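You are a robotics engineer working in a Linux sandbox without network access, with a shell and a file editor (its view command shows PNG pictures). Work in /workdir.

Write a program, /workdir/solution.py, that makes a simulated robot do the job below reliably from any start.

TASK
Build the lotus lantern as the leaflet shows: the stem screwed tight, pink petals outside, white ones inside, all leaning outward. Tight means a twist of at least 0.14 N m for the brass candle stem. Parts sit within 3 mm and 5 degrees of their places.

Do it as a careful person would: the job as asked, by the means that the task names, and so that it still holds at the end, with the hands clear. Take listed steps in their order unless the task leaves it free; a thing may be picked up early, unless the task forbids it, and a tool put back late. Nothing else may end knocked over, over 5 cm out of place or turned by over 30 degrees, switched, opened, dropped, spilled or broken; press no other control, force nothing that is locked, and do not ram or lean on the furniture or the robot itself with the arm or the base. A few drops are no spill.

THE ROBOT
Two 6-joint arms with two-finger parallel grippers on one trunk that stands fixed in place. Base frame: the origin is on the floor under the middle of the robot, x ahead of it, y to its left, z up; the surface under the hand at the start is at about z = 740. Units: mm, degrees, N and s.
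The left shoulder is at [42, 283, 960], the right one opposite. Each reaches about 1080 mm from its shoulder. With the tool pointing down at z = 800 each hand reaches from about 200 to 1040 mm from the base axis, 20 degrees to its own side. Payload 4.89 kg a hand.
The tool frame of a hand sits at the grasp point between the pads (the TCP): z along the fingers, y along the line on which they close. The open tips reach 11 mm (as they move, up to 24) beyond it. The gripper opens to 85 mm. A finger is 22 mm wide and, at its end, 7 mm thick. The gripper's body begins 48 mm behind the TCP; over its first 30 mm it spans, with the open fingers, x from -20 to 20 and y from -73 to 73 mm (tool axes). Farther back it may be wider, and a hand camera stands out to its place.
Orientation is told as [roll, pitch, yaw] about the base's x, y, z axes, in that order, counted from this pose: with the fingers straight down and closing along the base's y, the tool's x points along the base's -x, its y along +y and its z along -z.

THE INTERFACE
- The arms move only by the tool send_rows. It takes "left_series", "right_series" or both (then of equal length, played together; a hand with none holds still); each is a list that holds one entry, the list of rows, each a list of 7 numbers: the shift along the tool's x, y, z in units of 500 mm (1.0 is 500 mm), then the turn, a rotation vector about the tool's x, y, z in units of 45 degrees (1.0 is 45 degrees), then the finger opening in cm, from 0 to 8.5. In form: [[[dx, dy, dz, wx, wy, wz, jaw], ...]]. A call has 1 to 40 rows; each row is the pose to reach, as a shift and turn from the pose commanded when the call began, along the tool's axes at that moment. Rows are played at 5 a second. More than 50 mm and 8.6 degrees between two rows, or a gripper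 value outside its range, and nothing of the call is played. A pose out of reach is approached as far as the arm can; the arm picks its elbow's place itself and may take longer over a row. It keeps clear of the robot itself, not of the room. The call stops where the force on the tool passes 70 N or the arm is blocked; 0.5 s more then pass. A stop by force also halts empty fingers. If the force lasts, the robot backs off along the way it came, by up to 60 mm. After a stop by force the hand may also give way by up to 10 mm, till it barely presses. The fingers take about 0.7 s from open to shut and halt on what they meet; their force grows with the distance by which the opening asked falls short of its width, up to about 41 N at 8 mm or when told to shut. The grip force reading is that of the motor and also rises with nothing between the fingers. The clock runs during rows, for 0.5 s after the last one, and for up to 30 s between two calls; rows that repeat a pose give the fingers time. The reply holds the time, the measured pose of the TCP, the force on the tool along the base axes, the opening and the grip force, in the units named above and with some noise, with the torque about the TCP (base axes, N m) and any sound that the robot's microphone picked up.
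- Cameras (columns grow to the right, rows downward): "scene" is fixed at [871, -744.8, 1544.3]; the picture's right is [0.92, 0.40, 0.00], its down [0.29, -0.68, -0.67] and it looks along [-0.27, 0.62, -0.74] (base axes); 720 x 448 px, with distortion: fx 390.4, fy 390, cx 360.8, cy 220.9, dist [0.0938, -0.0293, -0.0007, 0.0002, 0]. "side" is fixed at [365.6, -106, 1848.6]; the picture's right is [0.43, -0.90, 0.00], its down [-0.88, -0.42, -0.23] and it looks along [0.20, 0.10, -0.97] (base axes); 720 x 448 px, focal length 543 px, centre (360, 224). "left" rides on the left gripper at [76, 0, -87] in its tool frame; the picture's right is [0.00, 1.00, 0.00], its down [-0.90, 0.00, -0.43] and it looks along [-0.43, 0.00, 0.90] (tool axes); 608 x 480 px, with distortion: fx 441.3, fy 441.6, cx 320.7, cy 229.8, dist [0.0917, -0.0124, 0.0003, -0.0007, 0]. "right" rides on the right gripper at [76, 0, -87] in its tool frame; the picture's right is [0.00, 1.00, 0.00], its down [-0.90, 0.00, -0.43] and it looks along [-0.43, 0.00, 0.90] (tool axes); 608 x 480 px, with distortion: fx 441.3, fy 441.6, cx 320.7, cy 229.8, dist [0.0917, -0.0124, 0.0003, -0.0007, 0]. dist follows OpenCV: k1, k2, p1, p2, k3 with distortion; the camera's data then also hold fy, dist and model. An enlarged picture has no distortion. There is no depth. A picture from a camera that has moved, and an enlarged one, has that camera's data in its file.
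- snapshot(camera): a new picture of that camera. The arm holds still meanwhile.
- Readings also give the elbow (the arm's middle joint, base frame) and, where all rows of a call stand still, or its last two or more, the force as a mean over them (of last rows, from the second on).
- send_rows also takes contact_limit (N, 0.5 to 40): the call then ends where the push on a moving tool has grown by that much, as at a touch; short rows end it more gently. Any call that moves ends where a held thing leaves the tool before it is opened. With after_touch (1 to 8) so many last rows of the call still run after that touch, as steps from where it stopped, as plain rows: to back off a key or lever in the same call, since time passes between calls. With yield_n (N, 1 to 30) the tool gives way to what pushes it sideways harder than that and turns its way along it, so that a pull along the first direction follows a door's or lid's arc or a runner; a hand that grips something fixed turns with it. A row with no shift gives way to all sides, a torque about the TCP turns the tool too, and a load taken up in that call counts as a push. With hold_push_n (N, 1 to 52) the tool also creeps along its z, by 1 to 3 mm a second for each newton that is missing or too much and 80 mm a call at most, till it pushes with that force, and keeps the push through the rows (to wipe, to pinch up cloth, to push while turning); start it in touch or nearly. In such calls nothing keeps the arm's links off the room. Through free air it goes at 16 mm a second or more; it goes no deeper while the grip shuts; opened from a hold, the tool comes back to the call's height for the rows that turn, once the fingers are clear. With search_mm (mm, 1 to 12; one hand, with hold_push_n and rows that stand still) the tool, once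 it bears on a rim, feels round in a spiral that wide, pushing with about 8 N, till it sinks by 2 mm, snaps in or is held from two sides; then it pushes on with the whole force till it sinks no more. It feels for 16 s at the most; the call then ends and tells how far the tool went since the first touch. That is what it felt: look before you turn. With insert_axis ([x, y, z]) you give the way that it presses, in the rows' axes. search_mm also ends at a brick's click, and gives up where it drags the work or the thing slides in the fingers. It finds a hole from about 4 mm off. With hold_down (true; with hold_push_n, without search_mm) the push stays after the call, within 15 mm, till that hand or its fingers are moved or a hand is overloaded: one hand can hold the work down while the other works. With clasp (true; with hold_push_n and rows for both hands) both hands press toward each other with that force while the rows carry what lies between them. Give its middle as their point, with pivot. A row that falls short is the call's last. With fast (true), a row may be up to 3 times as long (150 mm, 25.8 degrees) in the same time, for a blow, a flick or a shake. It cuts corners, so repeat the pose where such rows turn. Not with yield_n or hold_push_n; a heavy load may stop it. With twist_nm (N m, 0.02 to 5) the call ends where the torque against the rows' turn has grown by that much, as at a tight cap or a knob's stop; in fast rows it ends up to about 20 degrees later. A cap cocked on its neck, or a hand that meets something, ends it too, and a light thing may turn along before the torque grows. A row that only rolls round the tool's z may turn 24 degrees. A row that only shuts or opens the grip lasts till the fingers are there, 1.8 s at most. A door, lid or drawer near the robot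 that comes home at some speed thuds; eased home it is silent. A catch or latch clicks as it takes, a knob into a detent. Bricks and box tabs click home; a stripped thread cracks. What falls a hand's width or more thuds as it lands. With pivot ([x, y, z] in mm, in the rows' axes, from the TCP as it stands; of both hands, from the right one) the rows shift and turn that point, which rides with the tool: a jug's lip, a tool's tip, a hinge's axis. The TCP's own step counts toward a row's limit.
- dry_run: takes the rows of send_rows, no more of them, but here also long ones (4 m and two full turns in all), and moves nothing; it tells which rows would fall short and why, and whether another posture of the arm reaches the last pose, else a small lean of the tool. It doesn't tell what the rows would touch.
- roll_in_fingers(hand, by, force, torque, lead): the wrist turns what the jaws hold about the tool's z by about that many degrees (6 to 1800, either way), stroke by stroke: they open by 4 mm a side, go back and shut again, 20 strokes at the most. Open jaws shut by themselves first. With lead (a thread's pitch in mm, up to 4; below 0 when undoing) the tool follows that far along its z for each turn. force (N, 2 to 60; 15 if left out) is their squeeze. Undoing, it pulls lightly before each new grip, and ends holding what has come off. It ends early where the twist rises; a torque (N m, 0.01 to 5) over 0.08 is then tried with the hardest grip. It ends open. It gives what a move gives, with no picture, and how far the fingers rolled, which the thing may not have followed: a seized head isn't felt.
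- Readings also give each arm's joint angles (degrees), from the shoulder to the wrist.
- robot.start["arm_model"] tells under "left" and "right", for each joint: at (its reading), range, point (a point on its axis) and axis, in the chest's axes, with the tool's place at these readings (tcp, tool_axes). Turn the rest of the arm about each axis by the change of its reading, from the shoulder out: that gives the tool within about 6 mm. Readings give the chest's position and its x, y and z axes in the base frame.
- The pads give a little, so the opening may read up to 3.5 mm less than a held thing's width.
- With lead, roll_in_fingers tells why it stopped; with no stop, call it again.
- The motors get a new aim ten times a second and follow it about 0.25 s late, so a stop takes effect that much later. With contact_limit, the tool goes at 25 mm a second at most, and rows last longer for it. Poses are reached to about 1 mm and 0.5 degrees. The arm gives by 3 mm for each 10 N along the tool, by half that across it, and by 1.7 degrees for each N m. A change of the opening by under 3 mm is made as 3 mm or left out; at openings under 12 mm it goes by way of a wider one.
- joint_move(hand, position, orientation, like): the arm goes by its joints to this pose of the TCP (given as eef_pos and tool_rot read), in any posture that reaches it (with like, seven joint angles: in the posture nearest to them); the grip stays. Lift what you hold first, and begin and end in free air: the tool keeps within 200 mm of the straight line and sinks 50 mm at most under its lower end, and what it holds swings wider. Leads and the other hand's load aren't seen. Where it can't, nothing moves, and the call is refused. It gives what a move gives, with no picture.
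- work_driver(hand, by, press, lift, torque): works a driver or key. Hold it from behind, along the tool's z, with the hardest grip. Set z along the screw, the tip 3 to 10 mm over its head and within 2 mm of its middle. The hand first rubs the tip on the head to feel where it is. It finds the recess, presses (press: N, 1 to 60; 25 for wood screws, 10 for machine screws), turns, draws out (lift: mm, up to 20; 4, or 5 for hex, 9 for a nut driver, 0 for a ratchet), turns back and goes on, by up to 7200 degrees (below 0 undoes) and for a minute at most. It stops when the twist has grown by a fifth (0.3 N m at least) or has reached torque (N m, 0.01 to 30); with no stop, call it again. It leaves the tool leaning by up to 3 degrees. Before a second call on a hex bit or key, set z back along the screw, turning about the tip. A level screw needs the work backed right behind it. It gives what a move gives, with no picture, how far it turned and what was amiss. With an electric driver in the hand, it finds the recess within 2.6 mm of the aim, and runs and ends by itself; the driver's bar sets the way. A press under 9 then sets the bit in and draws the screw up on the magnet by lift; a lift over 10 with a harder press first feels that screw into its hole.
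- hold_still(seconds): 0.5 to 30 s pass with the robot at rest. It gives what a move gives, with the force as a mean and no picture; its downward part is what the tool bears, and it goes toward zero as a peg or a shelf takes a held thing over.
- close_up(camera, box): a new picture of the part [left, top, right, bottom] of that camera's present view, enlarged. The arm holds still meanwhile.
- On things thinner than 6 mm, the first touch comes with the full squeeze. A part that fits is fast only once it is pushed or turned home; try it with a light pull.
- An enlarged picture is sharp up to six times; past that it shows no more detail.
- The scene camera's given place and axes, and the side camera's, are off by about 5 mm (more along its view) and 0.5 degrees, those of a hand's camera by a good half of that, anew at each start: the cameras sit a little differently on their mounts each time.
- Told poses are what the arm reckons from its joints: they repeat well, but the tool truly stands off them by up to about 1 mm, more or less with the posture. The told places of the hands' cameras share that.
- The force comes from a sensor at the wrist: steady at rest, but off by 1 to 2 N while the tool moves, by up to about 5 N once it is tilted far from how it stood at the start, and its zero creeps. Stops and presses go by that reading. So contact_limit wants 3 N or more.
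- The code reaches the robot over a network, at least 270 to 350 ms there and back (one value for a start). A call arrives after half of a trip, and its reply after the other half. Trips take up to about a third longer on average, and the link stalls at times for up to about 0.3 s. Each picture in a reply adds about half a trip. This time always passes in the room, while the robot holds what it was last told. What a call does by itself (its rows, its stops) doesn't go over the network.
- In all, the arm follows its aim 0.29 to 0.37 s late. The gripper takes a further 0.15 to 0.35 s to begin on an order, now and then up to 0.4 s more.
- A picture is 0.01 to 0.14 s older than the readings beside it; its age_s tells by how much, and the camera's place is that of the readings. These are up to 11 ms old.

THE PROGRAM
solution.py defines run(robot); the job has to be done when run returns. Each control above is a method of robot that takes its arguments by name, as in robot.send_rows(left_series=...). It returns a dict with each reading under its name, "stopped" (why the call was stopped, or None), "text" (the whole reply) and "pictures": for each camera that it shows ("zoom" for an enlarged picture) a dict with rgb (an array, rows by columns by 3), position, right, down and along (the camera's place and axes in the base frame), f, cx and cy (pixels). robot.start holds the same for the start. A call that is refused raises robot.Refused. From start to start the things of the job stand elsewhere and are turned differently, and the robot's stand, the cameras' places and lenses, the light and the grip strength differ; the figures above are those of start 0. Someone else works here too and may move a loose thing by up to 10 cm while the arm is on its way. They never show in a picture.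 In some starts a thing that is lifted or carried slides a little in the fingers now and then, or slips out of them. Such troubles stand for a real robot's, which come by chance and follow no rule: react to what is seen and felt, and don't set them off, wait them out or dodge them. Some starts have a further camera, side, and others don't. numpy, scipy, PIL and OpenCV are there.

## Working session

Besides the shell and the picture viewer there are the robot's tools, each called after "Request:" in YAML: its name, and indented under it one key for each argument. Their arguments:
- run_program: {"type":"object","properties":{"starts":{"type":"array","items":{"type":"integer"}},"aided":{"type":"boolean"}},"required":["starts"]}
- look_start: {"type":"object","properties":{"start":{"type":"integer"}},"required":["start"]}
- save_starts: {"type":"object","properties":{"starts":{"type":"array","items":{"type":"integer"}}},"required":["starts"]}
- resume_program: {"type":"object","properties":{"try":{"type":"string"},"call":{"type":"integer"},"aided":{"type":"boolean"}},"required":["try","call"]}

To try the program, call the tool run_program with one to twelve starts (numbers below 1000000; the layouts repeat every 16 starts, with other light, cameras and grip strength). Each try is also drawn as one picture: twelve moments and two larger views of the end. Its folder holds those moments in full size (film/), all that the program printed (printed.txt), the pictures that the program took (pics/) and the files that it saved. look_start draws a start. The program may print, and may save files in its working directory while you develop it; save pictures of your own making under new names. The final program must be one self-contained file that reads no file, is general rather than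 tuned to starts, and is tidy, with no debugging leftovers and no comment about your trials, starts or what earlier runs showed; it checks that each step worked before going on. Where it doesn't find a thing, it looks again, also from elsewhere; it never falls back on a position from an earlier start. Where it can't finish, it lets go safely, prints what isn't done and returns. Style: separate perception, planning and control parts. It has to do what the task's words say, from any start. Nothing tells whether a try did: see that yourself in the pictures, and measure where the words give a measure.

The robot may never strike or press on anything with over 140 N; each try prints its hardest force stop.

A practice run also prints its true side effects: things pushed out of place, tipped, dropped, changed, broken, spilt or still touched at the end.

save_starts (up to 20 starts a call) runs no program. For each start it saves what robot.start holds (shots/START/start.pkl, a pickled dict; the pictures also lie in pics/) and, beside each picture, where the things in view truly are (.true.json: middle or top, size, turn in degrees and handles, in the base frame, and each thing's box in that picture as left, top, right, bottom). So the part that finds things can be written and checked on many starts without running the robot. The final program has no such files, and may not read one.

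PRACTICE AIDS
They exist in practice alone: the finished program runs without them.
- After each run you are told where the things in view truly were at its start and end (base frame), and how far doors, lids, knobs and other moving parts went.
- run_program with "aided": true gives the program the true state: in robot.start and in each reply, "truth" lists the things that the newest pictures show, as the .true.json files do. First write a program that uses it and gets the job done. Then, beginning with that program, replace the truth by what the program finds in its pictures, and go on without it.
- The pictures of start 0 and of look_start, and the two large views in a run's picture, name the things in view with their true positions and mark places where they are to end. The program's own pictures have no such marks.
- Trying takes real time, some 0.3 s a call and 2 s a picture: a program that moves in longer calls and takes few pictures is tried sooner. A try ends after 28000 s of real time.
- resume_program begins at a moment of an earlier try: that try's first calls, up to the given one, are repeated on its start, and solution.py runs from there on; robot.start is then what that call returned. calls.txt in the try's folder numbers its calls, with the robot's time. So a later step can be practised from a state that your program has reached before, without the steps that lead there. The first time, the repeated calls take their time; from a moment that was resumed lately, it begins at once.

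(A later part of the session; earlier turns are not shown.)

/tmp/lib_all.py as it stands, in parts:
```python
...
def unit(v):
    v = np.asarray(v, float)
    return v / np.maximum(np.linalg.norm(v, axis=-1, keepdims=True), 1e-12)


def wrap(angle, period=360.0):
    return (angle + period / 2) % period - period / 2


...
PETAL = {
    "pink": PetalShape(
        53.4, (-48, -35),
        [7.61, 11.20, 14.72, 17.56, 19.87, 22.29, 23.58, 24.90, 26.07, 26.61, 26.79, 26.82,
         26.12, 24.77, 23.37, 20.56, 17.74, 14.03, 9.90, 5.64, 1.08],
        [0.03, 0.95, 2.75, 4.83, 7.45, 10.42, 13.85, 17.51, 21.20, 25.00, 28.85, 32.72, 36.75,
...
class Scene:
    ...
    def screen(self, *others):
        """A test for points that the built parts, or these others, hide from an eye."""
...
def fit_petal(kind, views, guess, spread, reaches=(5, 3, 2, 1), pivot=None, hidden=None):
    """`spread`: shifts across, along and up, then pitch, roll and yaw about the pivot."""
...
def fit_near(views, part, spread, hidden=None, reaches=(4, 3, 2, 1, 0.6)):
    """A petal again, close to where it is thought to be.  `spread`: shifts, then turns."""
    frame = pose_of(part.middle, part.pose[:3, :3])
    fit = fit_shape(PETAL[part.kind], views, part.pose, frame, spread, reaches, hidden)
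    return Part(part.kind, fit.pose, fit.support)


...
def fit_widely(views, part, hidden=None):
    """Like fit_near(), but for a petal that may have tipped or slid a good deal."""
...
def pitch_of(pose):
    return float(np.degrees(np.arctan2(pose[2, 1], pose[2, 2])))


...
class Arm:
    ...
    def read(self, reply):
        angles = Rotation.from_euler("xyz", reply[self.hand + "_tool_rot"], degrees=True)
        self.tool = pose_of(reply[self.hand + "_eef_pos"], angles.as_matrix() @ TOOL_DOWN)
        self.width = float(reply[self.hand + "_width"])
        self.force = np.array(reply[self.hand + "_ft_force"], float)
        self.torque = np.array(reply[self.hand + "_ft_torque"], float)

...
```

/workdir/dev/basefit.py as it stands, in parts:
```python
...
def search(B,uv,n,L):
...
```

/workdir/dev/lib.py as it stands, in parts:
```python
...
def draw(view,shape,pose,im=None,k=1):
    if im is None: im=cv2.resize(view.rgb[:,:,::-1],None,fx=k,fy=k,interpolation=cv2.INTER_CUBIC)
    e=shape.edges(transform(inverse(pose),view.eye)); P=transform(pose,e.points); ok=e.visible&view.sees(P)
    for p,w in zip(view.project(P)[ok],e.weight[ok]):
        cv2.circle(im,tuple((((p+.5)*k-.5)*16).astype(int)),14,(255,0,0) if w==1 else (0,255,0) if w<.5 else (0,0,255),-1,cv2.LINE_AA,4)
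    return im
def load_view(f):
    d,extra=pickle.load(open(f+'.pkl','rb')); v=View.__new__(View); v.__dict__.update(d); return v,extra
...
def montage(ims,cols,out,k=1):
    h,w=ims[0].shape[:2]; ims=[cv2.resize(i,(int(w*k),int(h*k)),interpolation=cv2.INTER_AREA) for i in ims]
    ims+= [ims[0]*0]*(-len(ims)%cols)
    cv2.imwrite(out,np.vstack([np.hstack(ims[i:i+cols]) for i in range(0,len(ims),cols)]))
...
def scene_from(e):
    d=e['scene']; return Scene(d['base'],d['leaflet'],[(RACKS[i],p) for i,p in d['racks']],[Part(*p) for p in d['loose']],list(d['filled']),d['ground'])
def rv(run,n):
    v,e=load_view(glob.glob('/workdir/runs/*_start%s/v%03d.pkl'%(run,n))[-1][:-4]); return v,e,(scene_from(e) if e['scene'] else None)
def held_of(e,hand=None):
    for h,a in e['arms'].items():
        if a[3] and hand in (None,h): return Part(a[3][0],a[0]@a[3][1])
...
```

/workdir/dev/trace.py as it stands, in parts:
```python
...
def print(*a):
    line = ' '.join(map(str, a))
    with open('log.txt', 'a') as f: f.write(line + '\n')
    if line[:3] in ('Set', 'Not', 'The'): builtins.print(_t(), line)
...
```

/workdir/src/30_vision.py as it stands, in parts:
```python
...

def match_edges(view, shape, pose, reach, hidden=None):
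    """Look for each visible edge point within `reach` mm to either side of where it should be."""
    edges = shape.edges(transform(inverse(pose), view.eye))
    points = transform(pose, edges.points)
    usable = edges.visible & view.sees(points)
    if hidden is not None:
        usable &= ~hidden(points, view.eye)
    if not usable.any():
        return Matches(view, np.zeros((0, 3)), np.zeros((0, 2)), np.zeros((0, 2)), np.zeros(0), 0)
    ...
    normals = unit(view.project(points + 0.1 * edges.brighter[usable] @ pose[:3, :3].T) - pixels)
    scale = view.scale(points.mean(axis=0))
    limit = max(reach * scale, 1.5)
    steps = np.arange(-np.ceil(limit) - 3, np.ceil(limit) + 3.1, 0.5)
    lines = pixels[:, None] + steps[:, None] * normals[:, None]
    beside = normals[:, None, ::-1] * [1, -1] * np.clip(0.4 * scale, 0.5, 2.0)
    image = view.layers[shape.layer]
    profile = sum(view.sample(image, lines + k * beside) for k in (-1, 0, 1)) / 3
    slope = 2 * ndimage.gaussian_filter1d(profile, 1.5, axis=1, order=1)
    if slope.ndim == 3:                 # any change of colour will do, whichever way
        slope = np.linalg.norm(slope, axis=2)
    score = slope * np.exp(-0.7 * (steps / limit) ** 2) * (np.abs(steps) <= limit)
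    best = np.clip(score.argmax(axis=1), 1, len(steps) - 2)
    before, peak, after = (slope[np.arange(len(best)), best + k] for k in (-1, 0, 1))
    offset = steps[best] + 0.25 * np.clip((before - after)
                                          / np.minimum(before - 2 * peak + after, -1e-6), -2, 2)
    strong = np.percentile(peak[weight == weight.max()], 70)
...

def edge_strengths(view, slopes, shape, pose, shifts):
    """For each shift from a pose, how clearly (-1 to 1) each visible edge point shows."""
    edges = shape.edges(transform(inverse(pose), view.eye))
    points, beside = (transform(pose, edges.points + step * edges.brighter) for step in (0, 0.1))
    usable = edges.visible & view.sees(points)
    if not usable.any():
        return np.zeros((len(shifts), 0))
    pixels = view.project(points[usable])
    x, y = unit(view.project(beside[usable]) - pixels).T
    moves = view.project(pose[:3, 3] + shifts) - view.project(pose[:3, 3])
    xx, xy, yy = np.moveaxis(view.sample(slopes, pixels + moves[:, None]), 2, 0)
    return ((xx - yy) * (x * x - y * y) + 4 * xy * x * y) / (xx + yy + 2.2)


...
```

Request:
run_program:
  starts: [0,3,22]
  aided: true

```text
start 0: the program ran to its end; ended at 2073 s after 946 calls; force stops 0; side effects: none; picture: runs/022_start0/film.png
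truly, at the start (base frame, mm): lantern base middle [703.0, -14.0, 756.0], turned 96.0 degrees; amber glass liner middle [779.0, 142.0, 748.0], turned 57.0 degrees; tall tealight middle [456.0, -327.0, 750.0], turned -15.0 degrees; pink petal middle [661.0, 338.0, 752.0], turned 120.0 degrees; pink petal middle [821.0, 291.0, 742.0], turned -153.0 degrees; pink petal middle [445.0, 22.0, 742.0], turned -72.0 degrees; pink petal middle [466.0, 183.0, 742.0], turned -22.0 degrees; pink petal middle [449.0, 302.0, 742.0], turned 119.0 degrees; pink petal middle [547.0, 342.0, 752.0], turned 118.0 degrees; white petal middle [537.0, 11.0, 746.0], turned -92.0 degrees; white petal middle [467.0, -433.0, 746.0], turned 84.0 degrees; white petal middle [577.0, -534.0, 746.0], turned 105.0 degrees; white petal middle [767.0, -272.0, 746.0], turned 170.0 degrees; white petal middle [514.0, -105.0, 746.0], turned 7.0 degrees; white petal middle [653.0, -176.0, 746.0], turned 152.0 degrees; brass candle stem middle [451.0, -251.0, 758.0], turned -130.0 degrees
truly, at the end (base frame, mm): lantern base middle [703.0, -14.0, 756.0], turned 91.0 degrees; amber glass liner middle [702.0, -15.0, 802.0], turned 38.0 degrees; tall tealight middle [702.0, -15.0, 810.0], turned -72.0 degrees; pink petal middle [792.0, -65.0, 787.0], turned -119.0 degrees; pink petal middle [791.0, 38.0, 787.0], turned -59.0 degrees; pink petal middle [614.0, -66.0, 788.0], turned 121.0 degrees; pink petal middle [704.0, -117.0, 787.0], turned -179.0 degrees; pink petal middle [614.0, 36.0, 787.0], turned 61.0 degrees; pink petal middle [701.0, 88.0, 787.0], turned 1.0 degrees; white petal middle [646.0, -16.0, 798.0], turned 91.0 degrees; white petal middle [573.0, -48.0, 746.0], turned -87.0 degrees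; white petal middle [675.0, -64.0, 798.0], turned 151.0 degrees; white petal middle [730.0, 35.0, 798.0], turned -29.0 degrees; white petal middle [673.0, 34.0, 798.0], turned 31.0 degrees; white petal middle [759.0, -14.0, 798.0], turned -89.0 degrees; brass candle stem middle [703.0, -14.0, 782.0], turned 43.0 degrees
  68 Setback: the stem left the right hand.
 379 Setback: the liner left the left hand.
 456 Setback: the liner left the left hand.
 577 Setback: the tealight left the right hand.
 692 Setback: the fingers shut to 0 mm on the white petal.
 770 Setback: the fingers shut to 0 mm on the white petal.
 921 Setback: the pink petal left the left hand.
1062 Setback: the pink petal left the right hand.
1250 Setback: the white petal left the right hand.
1354 Setback: the white petal left the right hand.
1499 Setback: the white petal left the right hand.
1648 Setback: the white petal left the left hand.
1852 Setback: the white petal left the right hand.
1947 Setback: no white petal is to be had.
1974 Setback: no white petal is to be had.
2004 Setback: no white petal is to be had.
2036 Setback: no white petal is to be had.
2062 Setback: no white petal is to be had.
2062 Not done: white petal

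start 3: the program ran to its end; ended at 1635 s after 699 calls; force stops 0; side effects: none; picture: runs/022_start3/film.png
truly, at the start (base frame, mm): lantern base middle [647.0, -65.0, 756.0], turned -90.0 degrees; amber glass liner middle [484.0, -10.0, 748.0], turned 127.0 degrees; tall tealight middle [555.0, 64.0, 750.0], turned -69.0 degrees; pink petal middle [571.0, 306.0, 781.0], turned -90.0 degrees; pink petal middle [463.0, 338.0, 742.0], turned 123.0 degrees; pink petal middle [536.0, 230.0, 752.0], turned -62.0 degrees; pink petal middle [774.0, 349.0, 742.0], turned -7.0 degrees; pink petal middle [781.0, 249.0, 742.0], turned 180.0 degrees; pink petal middle [699.0, 125.0, 752.0], turned 28.0 degrees; white petal middle [472.0, -100.0, 746.0], turned 97.0 degrees; white petal middle [440.0, -181.0, 746.0], turned -92.0 degrees; white petal middle [544.0, -539.0, 746.0], turned -94.0 degrees; white petal middle [498.0, -272.0, 746.0], turned -107.0 degrees; white petal middle [762.0, -362.0, 792.0], turned -86.0 degrees; white petal middle [643.0, -232.0, 751.0], turned -27.0 degrees; brass candle stem middle [510.0, -393.0, 758.0], turned 23.0 degrees
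truly, at the end (base frame, mm): lantern base middle [647.0, -65.0, 756.0], turned -93.0 degrees; amber glass liner middle [647.0, -65.0, 802.0], turned 127.0 degrees; tall tealight middle [648.0, -65.0, 810.0], turned -93.0 degrees; pink petal middle [652.0, 37.0, 787.0], turned -3.0 degrees; pink petal middle [555.0, -111.0, 787.0], turned 117.0 degrees; pink petal middle [641.0, -167.0, 787.0], turned 177.0 degrees; pink petal middle [738.0, -19.0, 787.0], turned -63.0 degrees; pink petal middle [732.0, -121.0, 787.0], turned -123.0 degrees; pink petal middle [561.0, -9.0, 787.0], turned 57.0 degrees; white petal middle [590.0, -62.0, 798.0], turned 87.0 degrees; white petal middle [673.0, -116.0, 798.0], turned -153.0 degrees; white petal middle [616.0, -113.0, 798.0], turned 147.0 degrees; white petal middle [621.0, -14.0, 798.0], turned 27.0 degrees; white petal middle [678.0, -17.0, 798.0], turned -33.0 degrees; white petal middle [703.0, -68.0, 798.0], turned -93.0 degrees; brass candle stem middle [647.0, -65.0, 782.0], turned -30.0 degrees
  71 Setback: the stem left the right hand.
 390 Setback: the liner left the right hand.
 500 Setback: the tealight left the left hand.
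 701 Setback: the pink petal left the left hand.
 862 Setback: the pink petal left the left hand.
1070 Setback: the white petal left the right hand.
1289 Setback: the white petal left the left hand.
1635 The lantern is built.

start 22: the program ran to its end; ended at 875 s after 318 calls; force stops 0; side effects: none; picture: runs/022_start22/film.png
truly, at the start (base frame, mm): lantern base middle [556.0, -104.0, 756.0], turned 99.0 degrees; amber glass liner middle [392.0, -7.0, 748.0], turned 107.0 degrees; tall tealight middle [383.0, -97.0, 750.0], turned 8.0 degrees; pink petal middle [573.0, 324.0, 752.0], turned -161.0 degrees; pink petal middle [410.0, 327.0, 752.0], turned -133.0 degrees; pink petal middle [402.0, 138.0, 752.0], turned -69.0 degrees; pink petal middle [360.0, 231.0, 742.0], turned -101.0 degrees; pink petal middle [717.0, 259.0, 742.0], turned 26.0 degrees; pink petal middle [632.0, 55.0, 742.0], turned -39.0 degrees; white petal middle [543.0, 57.0, 746.0], turned 13.0 degrees; white petal middle [327.0, -358.0, 746.0], turned 89.0 degrees; white petal middle [578.0, -502.0, 746.0], turned -92.0 degrees; white petal middle [321.0, -308.0, 746.0], turned -25.0 degrees; white petal middle [384.0, -488.0, 746.0], turned -148.0 degrees; white petal middle [389.0, -343.0, 746.0], turned 177.0 degrees; brass candle stem middle [387.0, -178.0, 758.0], turned 80.0 degrees
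truly, at the end (base frame, mm): lantern base middle [556.0, -104.0, 756.0], turned 99.0 degrees; amber glass liner middle [414.0, 89.0, 757.0], turned 68.0 degrees; tall tealight middle [383.0, -97.0, 750.0], turned 8.0 degrees; pink petal middle [573.0, 324.0, 752.0], turned -161.0 degrees; pink petal middle [410.0, 327.0, 752.0], turned -133.0 degrees; pink petal middle [397.0, 149.0, 752.0], turned -70.0 degrees; pink petal middle [360.0, 231.0, 742.0], turned -101.0 degrees; pink petal middle [717.0, 259.0, 742.0], turned 26.0 degrees; pink petal middle [632.0, 55.0, 742.0], turned -39.0 degrees; white petal middle [543.0, 57.0, 746.0], turned 13.0 degrees; white petal middle [327.0, -358.0, 746.0], turned 89.0 degrees; white petal middle [578.0, -502.0, 746.0], turned -92.0 degrees; white petal middle [321.0, -308.0, 746.0], turned -25.0 degrees; white petal middle [384.0, -488.0, 746.0], turned -148.0 degrees; white petal middle [389.0, -343.0, 746.0], turned 177.0 degrees; brass candle stem middle [556.0, -104.0, 782.0], turned -64.0 degrees
  94 Setback: the stem left the right hand.
 460 Setback: the liner left the right hand.
 566 Setback: the fingers shut to 43 mm on the liner.
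 681 Setback: the liner left the left hand.
 773 Setback: the liner isn't where it was.
 871 Setback: the liner isn't where it was.
 875 Not done: liner, tealight, pink petal, white petal
```

```bash
cd /workdir; for s in 0 3 22; do echo == $s; grep -E "Setback|JOB|laid|SURVEY|INJECT|truth|found|round v" runs/022_start$s/log.txt | cut -c1-170 | awk 'NR<=0{next}1' | head -150 | awk '/JOB tealight/{t=1} {if(!(p && ($1=="truth"||$1=="found"))) print} /JOB (pink|white)/{p=1}'; done | head -230
```

```text
== 0
  44 SURVEY v12 base [703.2 -14.5] -24.4 leaflet True racks 2 s0.81 l0.80 t0.97 p0.67 p0.65 p0.59 p0.59 p0.57 p0.53 w0.69 w0.67 w0.66 w0.66 w0.65 w0.62
      truth amber glass liner [779.0, 142.0, 748.0] 0
      truth tall tealight [456.0, -327.0, 750.0] 0
      truth brass candle stem [451.0, -251.0, 758.0] 0
      found stem [ 452.2 -252.4  758.4] 0
      found liner [779.2 142.  747.5] 0
      found tealight [ 456.3 -328.1  749.4] 0
  44 JOB stem [ 452. -252.  772.] 0.81 right rim 0.0 in c-1 -> ('stem', 0)  None cpu 9
  66 INJECT stem [ 452.1 -251.8  839.2]
Setback: the stem left the right hand.
 122   round v27 [ 456. -246.  758.] 4
 122 SURVEY v27 base [703.2 -14.5] -24.4 leaflet True racks 2 l0.88 t0.97 p0.69 p0.65 p0.63 p0.59 p0.55 p0.52 w0.67 w0.67 w0.63 w0.62 w0.58 w0.57 s0.83
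      truth amber glass liner [779.0, 142.0, 748.0] 0
      truth tall tealight [456.0, -327.0, 750.0] 0
      truth brass candle stem [451.0, -248.0, 760.0] 62
      found liner [779.6 142.3 746.6] 0
      found tealight [ 456. -328.  750.] 0
      found stem [ 450.8 -248.7  761. ] 62
 122 JOB stem [ 462. -245.  767.] 0.83 left flank 21.873281262662665 in c4 -> None  None cpu 35
 168   laid [447.1 -74.6 771.6]
 222   round v42 [446.3 -74.  771.1] 4
 222 SURVEY v42 base [703.2 -14.5] -24.4 leaflet True racks 2 l0.88 t0.96 p0.65 p0.63 p0.60 p0.58 p0.53 p0.52 w0.67 w0.66 w0.66 w0.66 w0.66 w0.54 s0.79
      truth amber glass liner [779.0, 142.0, 748.0] 0
      truth tall tealight [456.0, -327.0, 750.0] 0
      truth brass candle stem [446.0, -74.0, 758.0] 0
      found liner [779.5 142.1 746.5] 0
      found tealight [ 455.9 -328.   750. ] 0
      found stem [446.6 -74.4 758.8] 0
 222 JOB stem [447. -74. 772.] 0.79 right rim 0.0 in c3 -> ('stem', 0)  None cpu 64
 359 JOB liner [779. 142. 748.] 0.88 left rim 0.0 in c-1 -> ('liner', 0)  None cpu 65
 376 INJECT liner [779.9 142.2 823.6]
Setback: the liner left the left hand.
 432   round v60 [779.5 141.9 748.3] 4
 432 SURVEY v60 base [703.2 -15. ] -29.2 leaflet True racks 2 t0.96 p0.68 p0.68 p0.68 p0.63 p0.59 p0.51 w0.69 w0.65 w0.65 w0.64 w0.58 w0.58 l0.75
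      truth amber glass liner [779.0, 142.0, 748.0] 0
      truth tall tealight [456.0, -327.0, 750.0] 0
      truth brass candle stem [703.0, -14.0, 782.0] 0
      found tealight [ 456.2 -328.3  749.4] 0
      found liner [779.5 142.6 748.5] 0
 432 JOB liner [779. 143. 750.] 0.75 left rim 0.0 in c3 -> ('liner', 0)  None cpu 86
Setback: the liner left the left hand.
 511   round v75 [784.7 153.  748.7] 4
 511 SURVEY v75 base [703.2 -15. ] -29.2 leaflet True racks 2 t0.98 p0.64 p0.63 p0.61 p0.55 p0.51 p0.51 w0.67 w0.66 w0.66 w0.65 w0.59 w0.50 l0.75
      truth amber glass liner [785.0, 153.0, 748.0] 0
      truth tall tealight [456.0, -327.0, 750.0] 0
      truth brass candle stem [703.0, -14.0, 782.0] 0
      found tealight [ 456.  -328.   750.3] 0
      found liner [784.7 153.3 748.8] 0
 511 JOB liner [785. 153. 750.] 0.75 left rim 0.0 in c6 -> ('liner', 0)  None cpu 115
 555 JOB tealight [ 456. -328.  750.] 0.98 right rim 0.0 in c-1 -> ('tealight', 0)  None cpu 116
 575 INJECT tealight [ 456.4 -327.9  831.3]
Setback: the tealight left the right hand.
 635   round v93 [ 429.2 -322.8  748.6] 4
 635 SURVEY v93 base [703.1 -14.3] -29.2 leaflet True racks 2 p0.69 p0.69 p0.69 p0.65 p0.59 p0.55 w0.69 w0.67 w0.65 w0.64 w0.61 w0.59 t0.79
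      truth amber glass liner [702.0, -15.0, 802.0] 0
      truth tall tealight [429.0, -322.0, 750.0] 0
      truth brass candle stem [703.0, -14.0, 782.0] 0
      found tealight [ 429.1 -322.1  751. ] 0
 635 JOB tealight [ 429. -322.  751.] 0.79 right rim 0.0 in c2 -> ('tealight', 0)  None cpu 144
 671 JOB white [528.  11. 743.] 0.67 left tab 109.16282625915584 out c-0 -> None  None cpu 145
Setback: the fingers shut to 0 mm on the white petal.
 749   round v111 [528.    9.9 742.8] 4
 749 SURVEY v111 base [703.1 -14.9] -29.2 leaflet True racks 2 p0.66 p0.64 p0.61 p0.57 p0.55 p0.55 w0.67 w0.66 w0.64 w0.63 w0.52 w0.81
 749 JOB white [528.  10. 744.] 0.81 right tab 109.41892738068184 out c3 -> None  None cpu 157
Setback: the fingers shut to 0 mm on the white petal.
 826   round v126 [527.6  10.  742.9] 4
 826 SURVEY v126 base [703.1 -14.9] -29.2 leaflet True racks 2 p0.68 p0.67 p0.63 p0.62 p0.57 p0.53 w0.68 w0.65 w0.62 w0.62 w0.60 w0.80
 826 JOB white [527.  10. 744.] 0.80 left tab 109.35862367838129 in c7 -> None  None cpu 169
 856   laid [447.1 -74.6 742.9]
 856 JOB pink [453.  24. 755.] 0.62 left waist -20 in c-0 -> ('pink', 4)  None cpu 173
 900 JOB pink [824. 284. 755.] 0.53 left waist -20 in c-1 -> ('pink', 1)  None cpu 177
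 919 INJECT pink [826.8 279.6 817.8]
Setback: the pink petal left the left hand.
 942 SURVEY v142 base [702.7 -14.3] -29.2 leaflet True racks 2 p0.64 p0.63 p0.59 p0.58 p0.54 w0.67 w0.67 w0.66 w0.66 w0.52 w0.50
 942 JOB pink [807. 294. 754.] 0.58 left waist -20 in c-1 -> ('pink', 1)  None cpu 190
 989 JOB pink [469. 190. 754.] 0.63 left waist -20 in c-0 -> ('pink', 5)  None cpu 193
1031 JOB pink [443. 298. 754.] 0.54 right waist -20 in c1 -> ('pink', 3)  None cpu 195
1060 INJECT pink [438.  296.1 818.3]
Setback: the pink petal left the right hand.
1091 SURVEY v161 base [702.6 -14.3] -29.1 leaflet True racks 2 p0.68 p0.66 p0.57 w0.68 w0.66 w0.62 w0.60 w0.58 w0.56
1091 JOB pink [657. 336. 767.] 0.68 left waist -35 in c6 -> ('pink', 0)  None cpu 204
1138 JOB pink [543. 340. 767.] 0.66 left waist -35 in c6 -> ('pink', 2)  None cpu 205
1183 JOB pink [461. 309. 754.] 0.57 right waist -20 in c1 -> ('pink', 3)  None cpu 206
1231 JOB white [ 657. -169.  743.] 0.56 right tab 108.89173870521937 out c-1 -> ('white', 4)  (15, True, array([ 550., -218.,  815.])) cpu 208
1248 INJECT white [ 632.9 -212.8  823.3]
Setback: the white petal left the right hand.
1271 SURVEY v184 base [703.3 -14.5] -29.1 leaflet True racks 2 w0.66 w0.66 w0.66 w0.63 w0.54 w0.50
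1271 JOB white [ 768. -264.  743.] 0.66 right tab 109.00100678542084 out c-1 -> ('white', 1)  (15, True, array([ 760., -286.,  815.])) cpu 217
1335 JOB white [447. -74. 743.] 0.50 right tab 109.30360501916834 out c-0 -> ('white', 2)  (25, True, array([480., -84., 815.])) cpu 219
Setback: the white petal left the right hand.
1403   round v204 [446.9 -84.8 743.1] 4
1403 SURVEY v204 base [702.8 -14.2] -29.1 leaflet True racks 2 w0.68 w0.65 w0.60 w0.57 w0.72
1403 JOB white [ 516. -114.  743.] 0.57 right tab 133.1012644700226 out c8 -> ('white', 2)  (25, True, array([480., -84., 815.])) cpu 229
1475 JOB white [ 586. -533.  743.] 0.68 right tab 108.98866629907738 out c-2 -> ('white', 4)  (15, True, array([ 620., -353.,  815.])) cpu 232
1496 INJECT white [ 537.7 -545.5  824.3]
Setback: the white petal left the right hand.
1547   round v224 [447.1 -84.5 742.9] 4
1547 SURVEY v224 base [702.6 -13.9] -29.0 leaflet True racks 2 w0.70 w0.65 w0.59 w0.72
1547 JOB white [ 555. -542.  743.] 0.70 right tab 109.00853174846101 out c-2 -> ('white', 4)  (15, True, array([ 620., -286.,  815.])) cpu 242
1604 JOB white [ 476. -435.  743.] 0.65 right tab 109.02895221725322 out c-2 -> ('white', 3)  (25, True, array([ 550., -286.,  815.])) cpu 243
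Setback: the white petal left the left hand.
1701   round v245 [447.  -84.7 742.9] 4
1701 SURVEY v245 base [702.6 -14.7] -29.1 leaflet True racks 2 w0.62 w0.61 w0.73
1701 JOB white [446. -85. 744.] 0.73 left tab 109.54548472804028 out c4 -> ('white', 3)  (25, True, array([480., -84., 815.])) cpu 256
1783 JOB white [ 649. -185.  743.] 0.61 right across 108.8902733638694 out c4 -> None  None cpu 258
1811   laid [496.5  -0.8 742.9]
1811 JOB white [496.  -1. 743.] 1.00 left tab 108.99999999999999 out c0 -> ('white', 5)  (25, True, array([480.,  51., 815.])) cpu 259
Setback: the white petal left the right hand.
1877 SURVEY v263 base [702.8 -14.9] -29.0 leaflet True racks 2 w0.65 w0.61
1877 JOB white [ 511. -151.  743.] 0.65 left tab 96.96893358632428 out c6 -> ('white', 0)  (15, True, array([ 480., -151.,  815.])) cpu 269
Setback: no white petal is to be had.
1974 SURVEY v278 base [702.9 -15. ] -29.2 leaflet True racks 2 w0.66
Setback: no white petal is to be had.
2004 SURVEY v288 base [702.9 -15. ] -29.2 leaflet True racks 2 w0.59
Setback: no white petal is to be had.
2036 SURVEY v298 base [702.9 -15. ] -29.2 leaflet True racks 2 w0.63
== 3
  46 SURVEY v12 base [647.2 -65. ] -30.1 leaflet True racks 2 s0.80 l0.83 t0.98 p0.69 p0.67 p0.63 p0.63 p0.59 p0.55 w0.76 w0.68 w0.67 w0.66 w0.64 w0.56
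      truth amber glass liner [484.0, -10.0, 748.0] 0
      truth tall tealight [555.0, 64.0, 750.0] 0
      truth brass candle stem [510.0, -393.0, 758.0] 0
      found stem [ 509.7 -392.7  758.1] 0
      found liner [483.5 -10.7 746.9] 0
      found tealight [554.3  63.3 749.6] 0
  46 JOB stem [ 510. -393.  772.] 0.80 right rim 0.0 in c-2 -> ('stem', 0)  None cpu 9
  69 INJECT stem [ 510.8 -392.8  839.1]
Setback: the stem left the right hand.
 128   round v27 [ 512. -394.  758.] 4
 128 SURVEY v27 base [647.2 -65. ] -30.1 leaflet True racks 2 l0.86 t0.92 p0.71 p0.66 p0.65 p0.63 p0.60 p0.53 w0.79 w0.64 w0.63 w0.59 w0.58 w0.54 s0.85
      truth amber glass liner [484.0, -10.0, 748.0] 0
      truth tall tealight [555.0, 64.0, 750.0] 0
      truth brass candle stem [505.0, -391.0, 760.0] 62
      found liner [484.1 -10.7 747.4] 0
      found tealight [554.6  63.1 749.5] 0
      found stem [ 505.3 -391.4  759.7] 62
 128 JOB stem [ 517. -390.  766.] 0.85 right flank 49.63592265091324 in c2 -> None  None cpu 35
 179   laid [792.9  73.1 771.9]
 234   round v42 [792.1  75.  771.9] 4
 234 SURVEY v42 base [647.2 -65. ] -30.1 leaflet True racks 2 l0.90 t0.96 p0.70 p0.69 p0.63 p0.63 p0.59 p0.56 w0.77 w0.67 w0.66 w0.65 w0.65 w0.55 s0.77
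      truth amber glass liner [484.0, -10.0, 748.0] 0
      truth tall tealight [555.0, 64.0, 750.0] 0
      truth brass candle stem [792.0, 74.0, 758.0] 0
      found liner [483.3 -10.4 747.6] 0
      found tealight [554.4  63.2 749.3] 0
      found stem [792.3  73.9 758.2] 0
 234 JOB stem [792.  74. 772.] 0.77 left rim 0.0 in c3 -> ('stem', 0)  None cpu 63
 367 JOB liner [483. -10. 749.] 0.90 right rim 0.0 in c-0 -> ('liner', 0)  None cpu 64
 388 INJECT liner [485.3  -8.8 826.1]
Setback: the liner left the right hand.
 446   round v60 [416.8  -6.9 748.6] 4
 446 SURVEY v60 base [646.6 -65.1] -33.3 leaflet True racks 2 t0.90 p0.70 p0.65 p0.63 p0.62 p0.56 p0.52 w0.80 w0.68 w0.65 w0.61 w0.57 w0.57 l0.71
      truth amber glass liner [418.0, -6.0, 748.0] 0
      truth tall tealight [555.0, 64.0, 750.0] 0
      truth brass candle stem [647.0, -65.0, 782.0] 0
      found tealight [554.5  63.3 749.7] 0
      found liner [417.7  -6.3 748. ] 0
 446 JOB liner [418.  -6. 749.] 0.71 left rim 0.0 in c3 -> ('liner', 0)  None cpu 83
 482 JOB tealight [555.  63. 750.] 0.90 left rim 0.0 in c-0 -> ('tealight', 0)  None cpu 84
 497 INJECT tealight [554.8  64.3 831.6]
Setback: the tealight left the left hand.
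 554   round v78 [524.3  70.  749.6] 4
 554 SURVEY v78 base [646.9 -65. ] -33.3 leaflet True racks 2 p0.69 p0.68 p0.63 p0.62 p0.59 p0.57 w0.72 w0.66 w0.65 w0.65 w0.64 w0.56 t0.84
      truth amber glass liner [647.0, -65.0, 802.0] 0
      truth tall tealight [525.0, 70.0, 750.0] 0
      truth brass candle stem [647.0, -65.0, 782.0] 0
      found tealight [525.3  70.2 750.2] 0
 554 JOB tealight [525.  70. 750.] 0.84 left rim 0.0 in c3 -> ('tealight', 0)  None cpu 107
 595 JOB white [ 639. -241.  750.] 0.64 right across 93.06955709171113 out c-1 -> None  None cpu 108
 628   laid [471.8  48.5 742.9]
 628 JOB pink [780. 240. 754.] 0.59 left waist -20 in c-1 -> ('pink', 0)  None cpu 113
 677 JOB pink [696. 129. 766.] 0.57 left waist -35 in c9 -> ('pink', 2)  None cpu 115
 698 INJECT pink [697.5 129.2 833.4]
Setback: the pink petal left the left hand.
 753   round v101 [693.2 140.4 765.3] 4
 753 SURVEY v101 base [646.8 -65.2] -33.3 leaflet True racks 2 p0.71 p0.67 p0.67 p0.67 w0.79 w0.69 w0.62 w0.60 w0.57 w0.50 p0.59
 753 JOB pink [568. 306. 795.] 0.67 left waist -20 in c-1 -> ('pink', 2)  None cpu 126
 793 JOB pink [539. 232. 767.] 0.71 left waist -20 in c5 -> ('pink', 5)  None cpu 128
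 798 JOB pink [775. 356. 754.] 0.67 left waist -20 in c-1 -> ('pink', 1)  None cpu 131
 836 JOB pink [455. 334. 754.] 0.67 left waist -20 in c1 -> ('pink', 4)  None cpu 133
 860 INJECT pink [452.4 331.6 818.5]
Setback: the pink petal left the left hand.
 918   round v125 [692.6 140.2 765.7] 4
 918 SURVEY v125 base [646.4 -64.9] -33.4 leaflet True racks 2 p0.67 p0.65 w0.77 w0.66 w0.65 w0.64 w0.59 w0.56 p0.60
 918 JOB pink [539. 232. 766.] 0.67 left waist -35 in c6 -> ('pink', 5)  None cpu 147
 962 JOB pink [475. 346. 754.] 0.65 left waist -20 in c1 -> ('pink', 4)  None cpu 148
1002 JOB pink [693. 140. 766.] 0.60 right waist -35 in c11 -> ('pink', 3)  None cpu 149
1047 JOB white [ 764. -362.  800.] 0.77 right waist -12 in c6 -> ('white', 5)  None cpu 154
1067 INJECT white [ 763.6 -361.1  868.3]
Setback: the white petal left the right hand.
1123   round v152 [ 837.2 -353.8  752.1] 4
1123 SURVEY v152 base [646.2 -65.2] -33.5 leaflet True racks 2 w0.67 w0.62 w0.59 w0.59 w0.49 w0.58
1123 JOB white [480. -99. 743.] 0.59 right tab 109.23130824371351 out c-0 -> ('white', 3)  (15, True, array([ 480., -218.,  815.])) cpu 167
1202 JOB white [ 432. -181.  743.] 0.59 left tab 109.27157077384575 out c1 -> ('white', 5)  (15, True, array([ 480., -218.,  815.])) cpu 169
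1265 JOB white [470.  46. 743.] 0.49 left tab 109.03909795215645 out c-0 -> ('white', 0)  (25, True, array([480., 118., 815.])) cpu 171
1287 INJECT white [469.8  95.4 824.1]
Setback: the white petal left the left hand.
1340   round v177 [ 836.4 -354.   752.2] 4
1340 SURVEY v177 base [647.1 -64.7] -33.3 leaflet True racks 2 w0.64 w0.64 w0.55 w0.61
1340 JOB white [469.  83. 743.] 0.55 left tab 109.01551175450352 out c-1 -> ('white', 0)  (25, True, array([480., 118., 815.])) cpu 180
1403 JOB white [ 491. -271.  743.] 0.64 right tab 109.09058982457556 out c-1 -> ('white', 2)  (25, True, array([ 550., -286.,  815.])) cpu 181
1469 JOB white [ 839. -353.  752.] 0.61 right tab -89.33849607868439 in c4 -> ('white', 1)  (25, True, array([ 760., -286.,  815.])) cpu 183
1533 JOB white [ 535. -539.  743.] 0.64 right tab 109.08584358426695 out c-2 -> ('white', 4)  (25, True, array([ 550., -421.,  815.])) cpu 184
1635   round v201 [647.  -65.4 794. ] 4
== 22
  72   round v16 [ 337.2 -360.2  743. ] 4
  72 SURVEY v16 base [ 556.6 -104. ] -20.8 leaflet True racks 2 s0.72 l0.92 t0.98 p0.65 p0.63 p0.61 p0.61 p0.57 p0.52 w0.65 w0.61 w0.61 w0.60 w0.58 w0.62
      truth amber glass liner [392.0, -7.0, 748.0] 0
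      truth tall tealight [383.0, -97.0, 750.0] 0
      truth brass candle stem [387.0, -178.0, 758.0] 0
      found stem [ 388.8 -180.4  757.8] 0
      found liner [392.   -6.4 747.8] 0
      found tealight [383.1 -97.1 748.8] 0
  72 JOB stem [ 389. -180.  771.] 0.72 right rim 0.0 in c-1 -> ('stem', 0)  None cpu 11
  92 INJECT stem [ 387.8 -177.4  838. ]
Setback: the stem left the right hand.
 146   round v31 [ 335.9 -359.6  743. ] 4
 184   round v35 [ 387.6 -177.1  758. ] 4
 184 SURVEY v35 base [ 556.6 -104. ] -20.8 leaflet True racks 2 l0.90 t0.95 p0.67 p0.65 p0.63 p0.59 p0.56 p0.55 w0.67 w0.65 w0.62 w0.59 w0.56 w0.57 s0.88
      truth amber glass liner [392.0, -7.0, 748.0] 0
      truth tall tealight [383.0, -97.0, 750.0] 0
      truth brass candle stem [378.0, -179.0, 760.0] 62
      found liner [392.1  -7.  747.3] 0
      found tealight [383.3 -97.1 749.3] 0
      found stem [ 378.2 -178.9  759.9] 62
 184 JOB stem [ 390. -181.  766.] 0.88 right flank 37.65729207890538 in c3 -> None  None cpu 55
 234   laid [ 348.2 -173.1  771.6]
 284   round v50 [ 349.1 -173.8  771.2] 4
 325   round v54 [ 336.8 -359.8  743. ] 4
 325 SURVEY v54 base [ 556.6 -104. ] -20.8 leaflet True racks 2 l0.89 t0.99 p0.62 p0.60 p0.60 p0.58 p0.58 p0.54 w0.67 w0.61 w0.60 w0.58 w0.56 s0.80 w0.61
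```

```bash
cd /workdir && awk '$1>=430 || /Setback|truth|found/' runs/022_start22/log.txt | sed -n '/ JOB liner/,$p' | grep -v "truth tall\|truth brass\|found teal" | cut -c1-190; echo; sed -n '/^ 671 JOB/,/^ 856 JOB/p;/^1811 JOB/,/^1877 JOB/p' runs/022_start0/log.txt | grep -v "truth\|seated" | cut -c1-190
```

```text
 448 JOB liner [392.  -7. 749.] 0.89 right rim 0.0 in c-0 -> ('liner', 0)  None cpu 89
 451   loose v58 ('0.87', '[ 1.4  0.4 -0.1] [0. 0. 0.]')
 457   reach [0.1 0.1 0.3] tips 8.5
 458   grasp right 46.8 9.2
 460   !! stopped in row 5 (right hand): the held thing left the tool; the commanded pose is now the measured one []
Setback: the liner left the right hand.
 483   base v68 0.88 873 [ 0.  -0.6 -0. ]
 512   round v72 [392.   -9.3 748.9] 4
 549   round v76 [ 336.5 -359.7  743. ] 4
 549 SURVEY v76 base [ 556.2 -104.2] -21.3 leaflet True racks 2 t0.94 p0.66 p0.63 p0.63 p0.60 p0.58 p0.54 w0.65 w0.63 w0.62 w0.59 w0.55 l0.77 w0.63
      truth amber glass liner [392.0, -9.0, 748.0] 0
      found liner [392.3  -9.  748.5] 0
 549 JOB liner [392.  -9. 750.] 0.77 left rim 0.0 in c3 -> ('liner', 0)  None cpu 117
 558   loose v77 ('0.87', '[ 0.2  0.3 -0.1] [ 0.  0. -0.]')
 565   reach [ 0.   0.1 -0.6] tips 10.0
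Setback: the fingers shut to 43 mm on the liner.
 591   base v87 0.95 536 [-0. -1. -0.]
 620   round v91 [449.1  68.  748.7] 4
 660   round v95 [ 336.6 -359.9  743.1] 4
 660 SURVEY v95 base [ 556.2 -104.2] -21.3 leaflet True racks 2 t0.98 p0.64 p0.63 p0.62 p0.61 p0.59 p0.52 w0.65 w0.61 w0.61 w0.60 w0.56 l0.71 w0.62
      truth amber glass liner [449.0, 68.0, 748.0] 0
      found liner [449.3  68.1 748.6] 0
 660 JOB liner [449.  68. 750.] 0.71 left rim 0.0 in c6 -> ('liner', 0)  None cpu 146
 667   loose v96 ('0.81', '[ 0.6 -0.1  0.1] [-0. -0.  0.]')
 673   reach [-0.3  0.5 -0.5] tips 10.1
 675   grasp left 46.8 8.7
 679 INJECT liner [450.5  68.4 826.9]
Setback: the liner left the left hand.
 704   base v106 0.91 883 [ 0.  -0.6 -0. ]
 732   round v110 [413.1  88.3 749.9] 4
 765   round v114 [ 336.3 -359.9  743. ] 4
 765 SURVEY v114 base [ 556.2 -104.2] -21.3 leaflet True racks 2 t0.96 p0.68 p0.64 p0.63 p0.61 p0.56 p0.56 w0.66 w0.64 w0.62 w0.60 w0.57 l0.55 w0.62
      truth amber glass liner [414.0, 89.0, 757.0] 26
      found liner [414.3  89.8 749.7] 180
 765 JOB liner [414.  90. 748.] 0.55 left flank 147.99983872037296 in c44 -> None  None cpu 168
 773   loose v115 None
Setback: the liner isn't where it was.
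 797   base v125 0.94 540 [-0.  -0.9 -0.1]
 826   round v129 [413.4  87.1 749.4] 4
 861   round v133 [ 336.2 -359.7  743.1] 4
 861 SURVEY v133 base [ 556.2 -104.2] -21.3 leaflet True racks 2 t0.98 p0.63 p0.62 p0.62 p0.61 p0.56 p0.54 w0.67 w0.61 w0.61 w0.61 w0.57 l0.53 w0.58
      truth amber glass liner [414.0, 89.0, 757.0] 26
      found liner [414.2  89.8 749.8] 180
 861 JOB liner [414.  90. 749.] 0.53 left flank 139.99987219889695 in c46 -> None  None cpu 196
 871   loose v134 None
Setback: the liner isn't where it was.
Not done: liner, tealight, pink petal, white petal

 671 JOB white [528.  11. 743.] 0.67 left tab 109.16282625915584 out c-0 -> None  None cpu 145
 682   loose v97 ('0.67', '[-0.1  5.7 -6.4] [ 3.5 -0.1  0.3]')
 690   reach [0.2 0.1 0.4] tips 11.6
Setback: the fingers shut to 0 mm on the white petal.
 719   base v107 0.76 458 [-0.3  0.1 -0.2]
 749   round v111 [528.    9.9 742.8] 4
 749 SURVEY v111 base [703.1 -14.9] -29.2 leaflet True racks 2 p0.66 p0.64 p0.61 p0.57 p0.55 p0.55 w0.67 w0.66 w0.64 w0.63 w0.52 w0.81
 749 JOB white [528.  10. 744.] 0.81 right tab 109.41892738068184 out c3 -> None  None cpu 157
 761   loose v112 ('0.66', '[ 0.6  4.9 -6.4] [ 3.4 -0.1 -0.4]')
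 769   reach [ 0.  -0.2  0.1] tips 12.3
Setback: the fingers shut to 0 mm on the white petal.
 797   base v122 0.85 905 [-0.2  0.1 -0.1]
 826   round v126 [527.6  10.  742.9] 4
 826 SURVEY v126 base [703.1 -14.9] -29.2 leaflet True racks 2 p0.68 p0.67 p0.63 p0.62 p0.57 p0.53 w0.68 w0.65 w0.62 w0.62 w0.60 w0.80
 826 JOB white [527.  10. 744.] 0.80 left tab 109.35862367838129 in c7 -> None  None cpu 169
 834   loose v127 ('0.74', '[ 0.4  0.8 -0.3] [-0.3 -0.1 -0.3]')
 840   reach [ 0.2  0.1 -0.3] tips 3.9
 841   grasp left 16.0 40.7
 852   touch [  0.2  -0.1 -13.5] [ 0.5 -0.1  0.8]
 856   laid [447.1 -74.6 742.9]
 856 JOB pink [453.  24. 755.] 0.62 left waist -20 in c-0 -> ('pink', 4)  None cpu 173
1811 JOB white [496.  -1. 743.] 1.00 left tab 108.99999999999999 out c0 -> ('white', 5)  (25, True, array([480.,  51., 815.])) cpu 259
1818   loose v252 ('0.78', '[ 0.2  1.6 -0.2] [ 0.8  0.1 -0.6]')
1824   reach [-0.1  0.1 -0.2] tips 3.9
1826   grasp left 16.0 40.6
1837   held v253 0.84 [-0.1 -1.2  0.6] [-0.4  0.1  0.7]
1844   grasp right 41.7 40.5
1852   !! stopped in row 5 (right hand): the held thing left the tool; the commanded pose is now the measured one ['heard: thud']
Setback: the white petal left the right hand.
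1877   base v263 0.77 65 [ 0.   0.1 -0.1]
1877 SURVEY v263 base [702.8 -14.9] -29.0 leaflet True racks 2 w0.65 w0.61
1877 JOB white [ 511. -151.  743.] 0.65 left tab 96.96893358632428 out c6 -> ('white', 0)  (15, True, array([ 480., -151.,  815.])) cpu 269
```

```bash
cd /workdir && cat > /tmp/c.py <<'E'
exec(open('/workdir/dev/lib.py').read())
ims=[]
for n in (97,112):
    v,e,sc=rv(0,n)
    part=min(sc.loose,key=lambda p:np.linalg.norm(p.middle-[528,10,743]))
    hidden=sc.screen(*(o for o in sc.loose if o is not part))
    f=fit_petal(part.kind,[v],part.pose,(4,4,.8,2,3,4),(4,3,2,1,.6),hidden=hidden); w=fit_widely([v],part,hidden)
    print(part.support,f.support,f.middle,w.support,w.middle)
    ims+=[draw(v,PETAL['white'],f.pose),draw(v,PETAL['white'],w.pose)]
v,e,sc=rv(0,298); 
ims+=[rv(0,n)[0].rgb[:,:,::-1] for n in (291,293)]
montage(ims,3,'/tmp/m.png')
E
OMP_NUM_THREADS=1 python3 /tmp/c.py
```

```text
0.6698127103446111 0.5925792457010184 [528.5   11.52 743.96] 0.6699205137236504 [532.57  11.54 750.26]
0.810192171186887 0.610087768922699 [528.05   9.79 744.64] 0.6553604907430931 [531.86   9.62 750.53]
```

View /tmp/m.png

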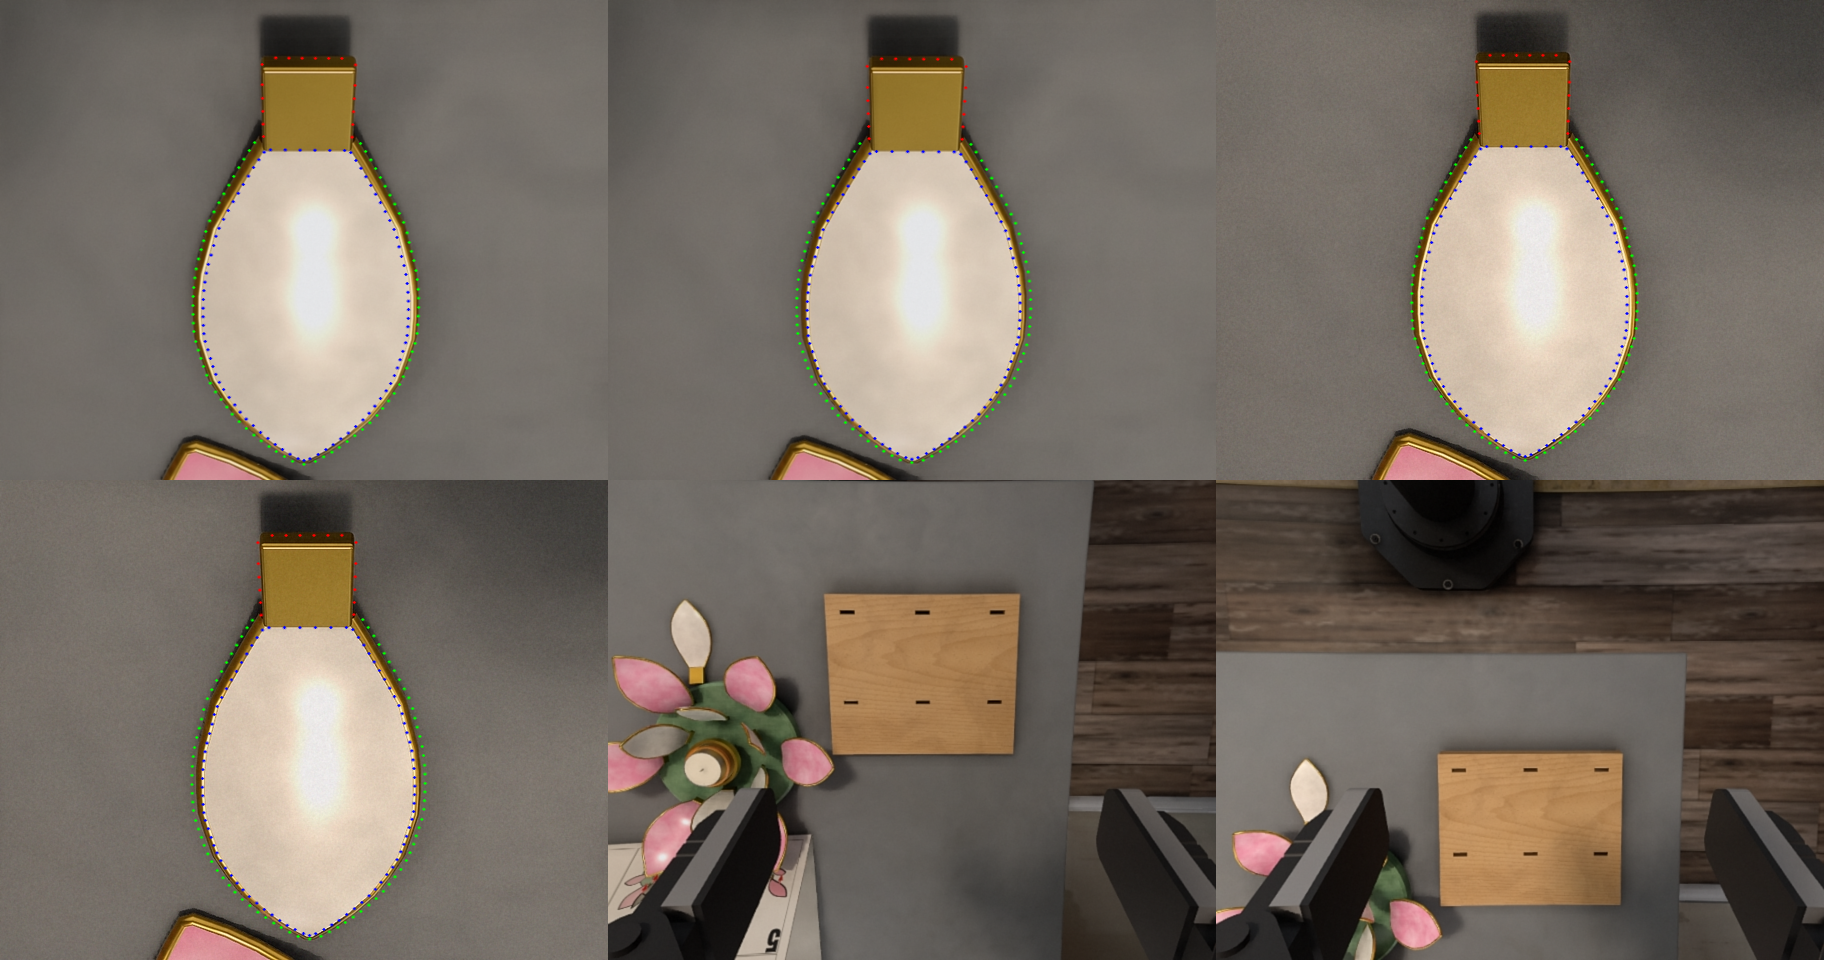

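```bash
cd /workdir && ls runs | tail -22 | tr '\n' ' '; cat > /tmp/g.py <<'E'
exec(open('/workdir/dev/lib.py').read())
import re,inspect
src=inspect.getsource(match_edges) if 0 else open('/workdir/src/30_vision.py').read()
s=src[src.index('def match_edges'):src.index('def edge_strengths')]
s=s.replace("    slope = 2 * nd","    if GL and isinstance(shape,PetalShape): profile=ndimage.grey_opening(profile,(1,2*int(GL*scale)+1))\n    slope = 2 * nd")
exec(s)
rows=[]
for d in sorted(glob.glob('/workdir/runs/0[12][0-9]_start*/log.txt'))[-14:]:
    d=os.path.dirname(d); job=None
    for l in open(d+'/log.txt'):
        if ' JOB ' in l: job=(l.split()[2],np.array([float(x) for x in re.search(r'\[(.*?)\]',l).group(1).split()]))
        m=re.search(r'  (loose|held) v(\d+)',l)
        if not m or job is None or job[0] not in PETAL: continue
        v,e=load_view(d+'/v%03d'%int(m.group(2))); sc=scene_from(e); r=[]
        if m.group(1)=='loose':
            part=min(sc.loose,key=lambda p:np.linalg.norm(p.middle-job[1]))
            if abs(wrap(pitch_of(part.pose)))<0: continue
        else: part=held_of(e)
        if part is None: continue
        for GL in (0,0.7,1.1):
            f=fit_near([v],part,(3,3,3,5,3,3),sc.screen() if m.group(1)=='loose' else None)
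            r+=[f.support,(f.middle-part.middle)@unit(v.eye-part.middle)]
        rows.append((m.group(1),part.kind,r))
for t in ('loose','held'):
    for k in PETAL:
        R=np.array([r for a,b,r in rows if a==t and b==k])
        print(t,k,len(R),'mean',R.mean(0),'\n     sd',R.std(0),'\n   p5',np.percentile(R,5,axis=0),'\n   p95',np.percentile(R,95,axis=0))
E
OMP_NUM_THREADS=1 python3 /tmp/g.py
```

```text
017_start64 017_start65 018_start66 018_start67 018_start68 018_start69 019_start70 019_start71 019_start72 019_start73 020_start74 020_start75 020_start76 020_start77 020_start78 020_start87 021_start0 021_start22 021_start3 022_start0 022_start22 022_start3 loose pink 53 mean [ 0.79 -0.85  0.8  -0.8   0.8  -0.76] 
     sd [0.07 0.65 0.06 0.6  0.06 0.61] 
   p5 [ 0.69 -1.87  0.71 -1.76  0.7  -1.73] 
   p95 [0.87 0.15 0.88 0.14 0.89 0.18]
loose white 71 mean [0.75 3.15 0.75 3.22 0.75 3.25] 
     sd [0.16 1.79 0.16 1.77 0.16 1.69] 
   p5 [ 0.35 -1.09  0.36 -0.87  0.36 -0.49] 
   p95 [0.86 4.82 0.86 4.9  0.86 4.87]
held pink 87 mean [ 0.81  0.03  0.82 -0.08  0.82 -0.07] 
     sd [0.06 0.52 0.05 0.54 0.05 0.54] 
   p5 [ 0.72 -0.92  0.74 -1.01  0.74 -0.99] 
   p95 [0.91 0.94 0.89 0.85 0.89 0.85]
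held white 122 mean [0.86 0.22 0.84 0.2  0.84 0.2 ] 
     sd [0.07 0.7  0.07 0.67 0.07 0.67] 
   p5 [ 0.73 -0.81  0.72 -0.81  0.72 -0.81] 
   p95 [0.93 1.57 0.92 1.56 0.92 1.56]
```

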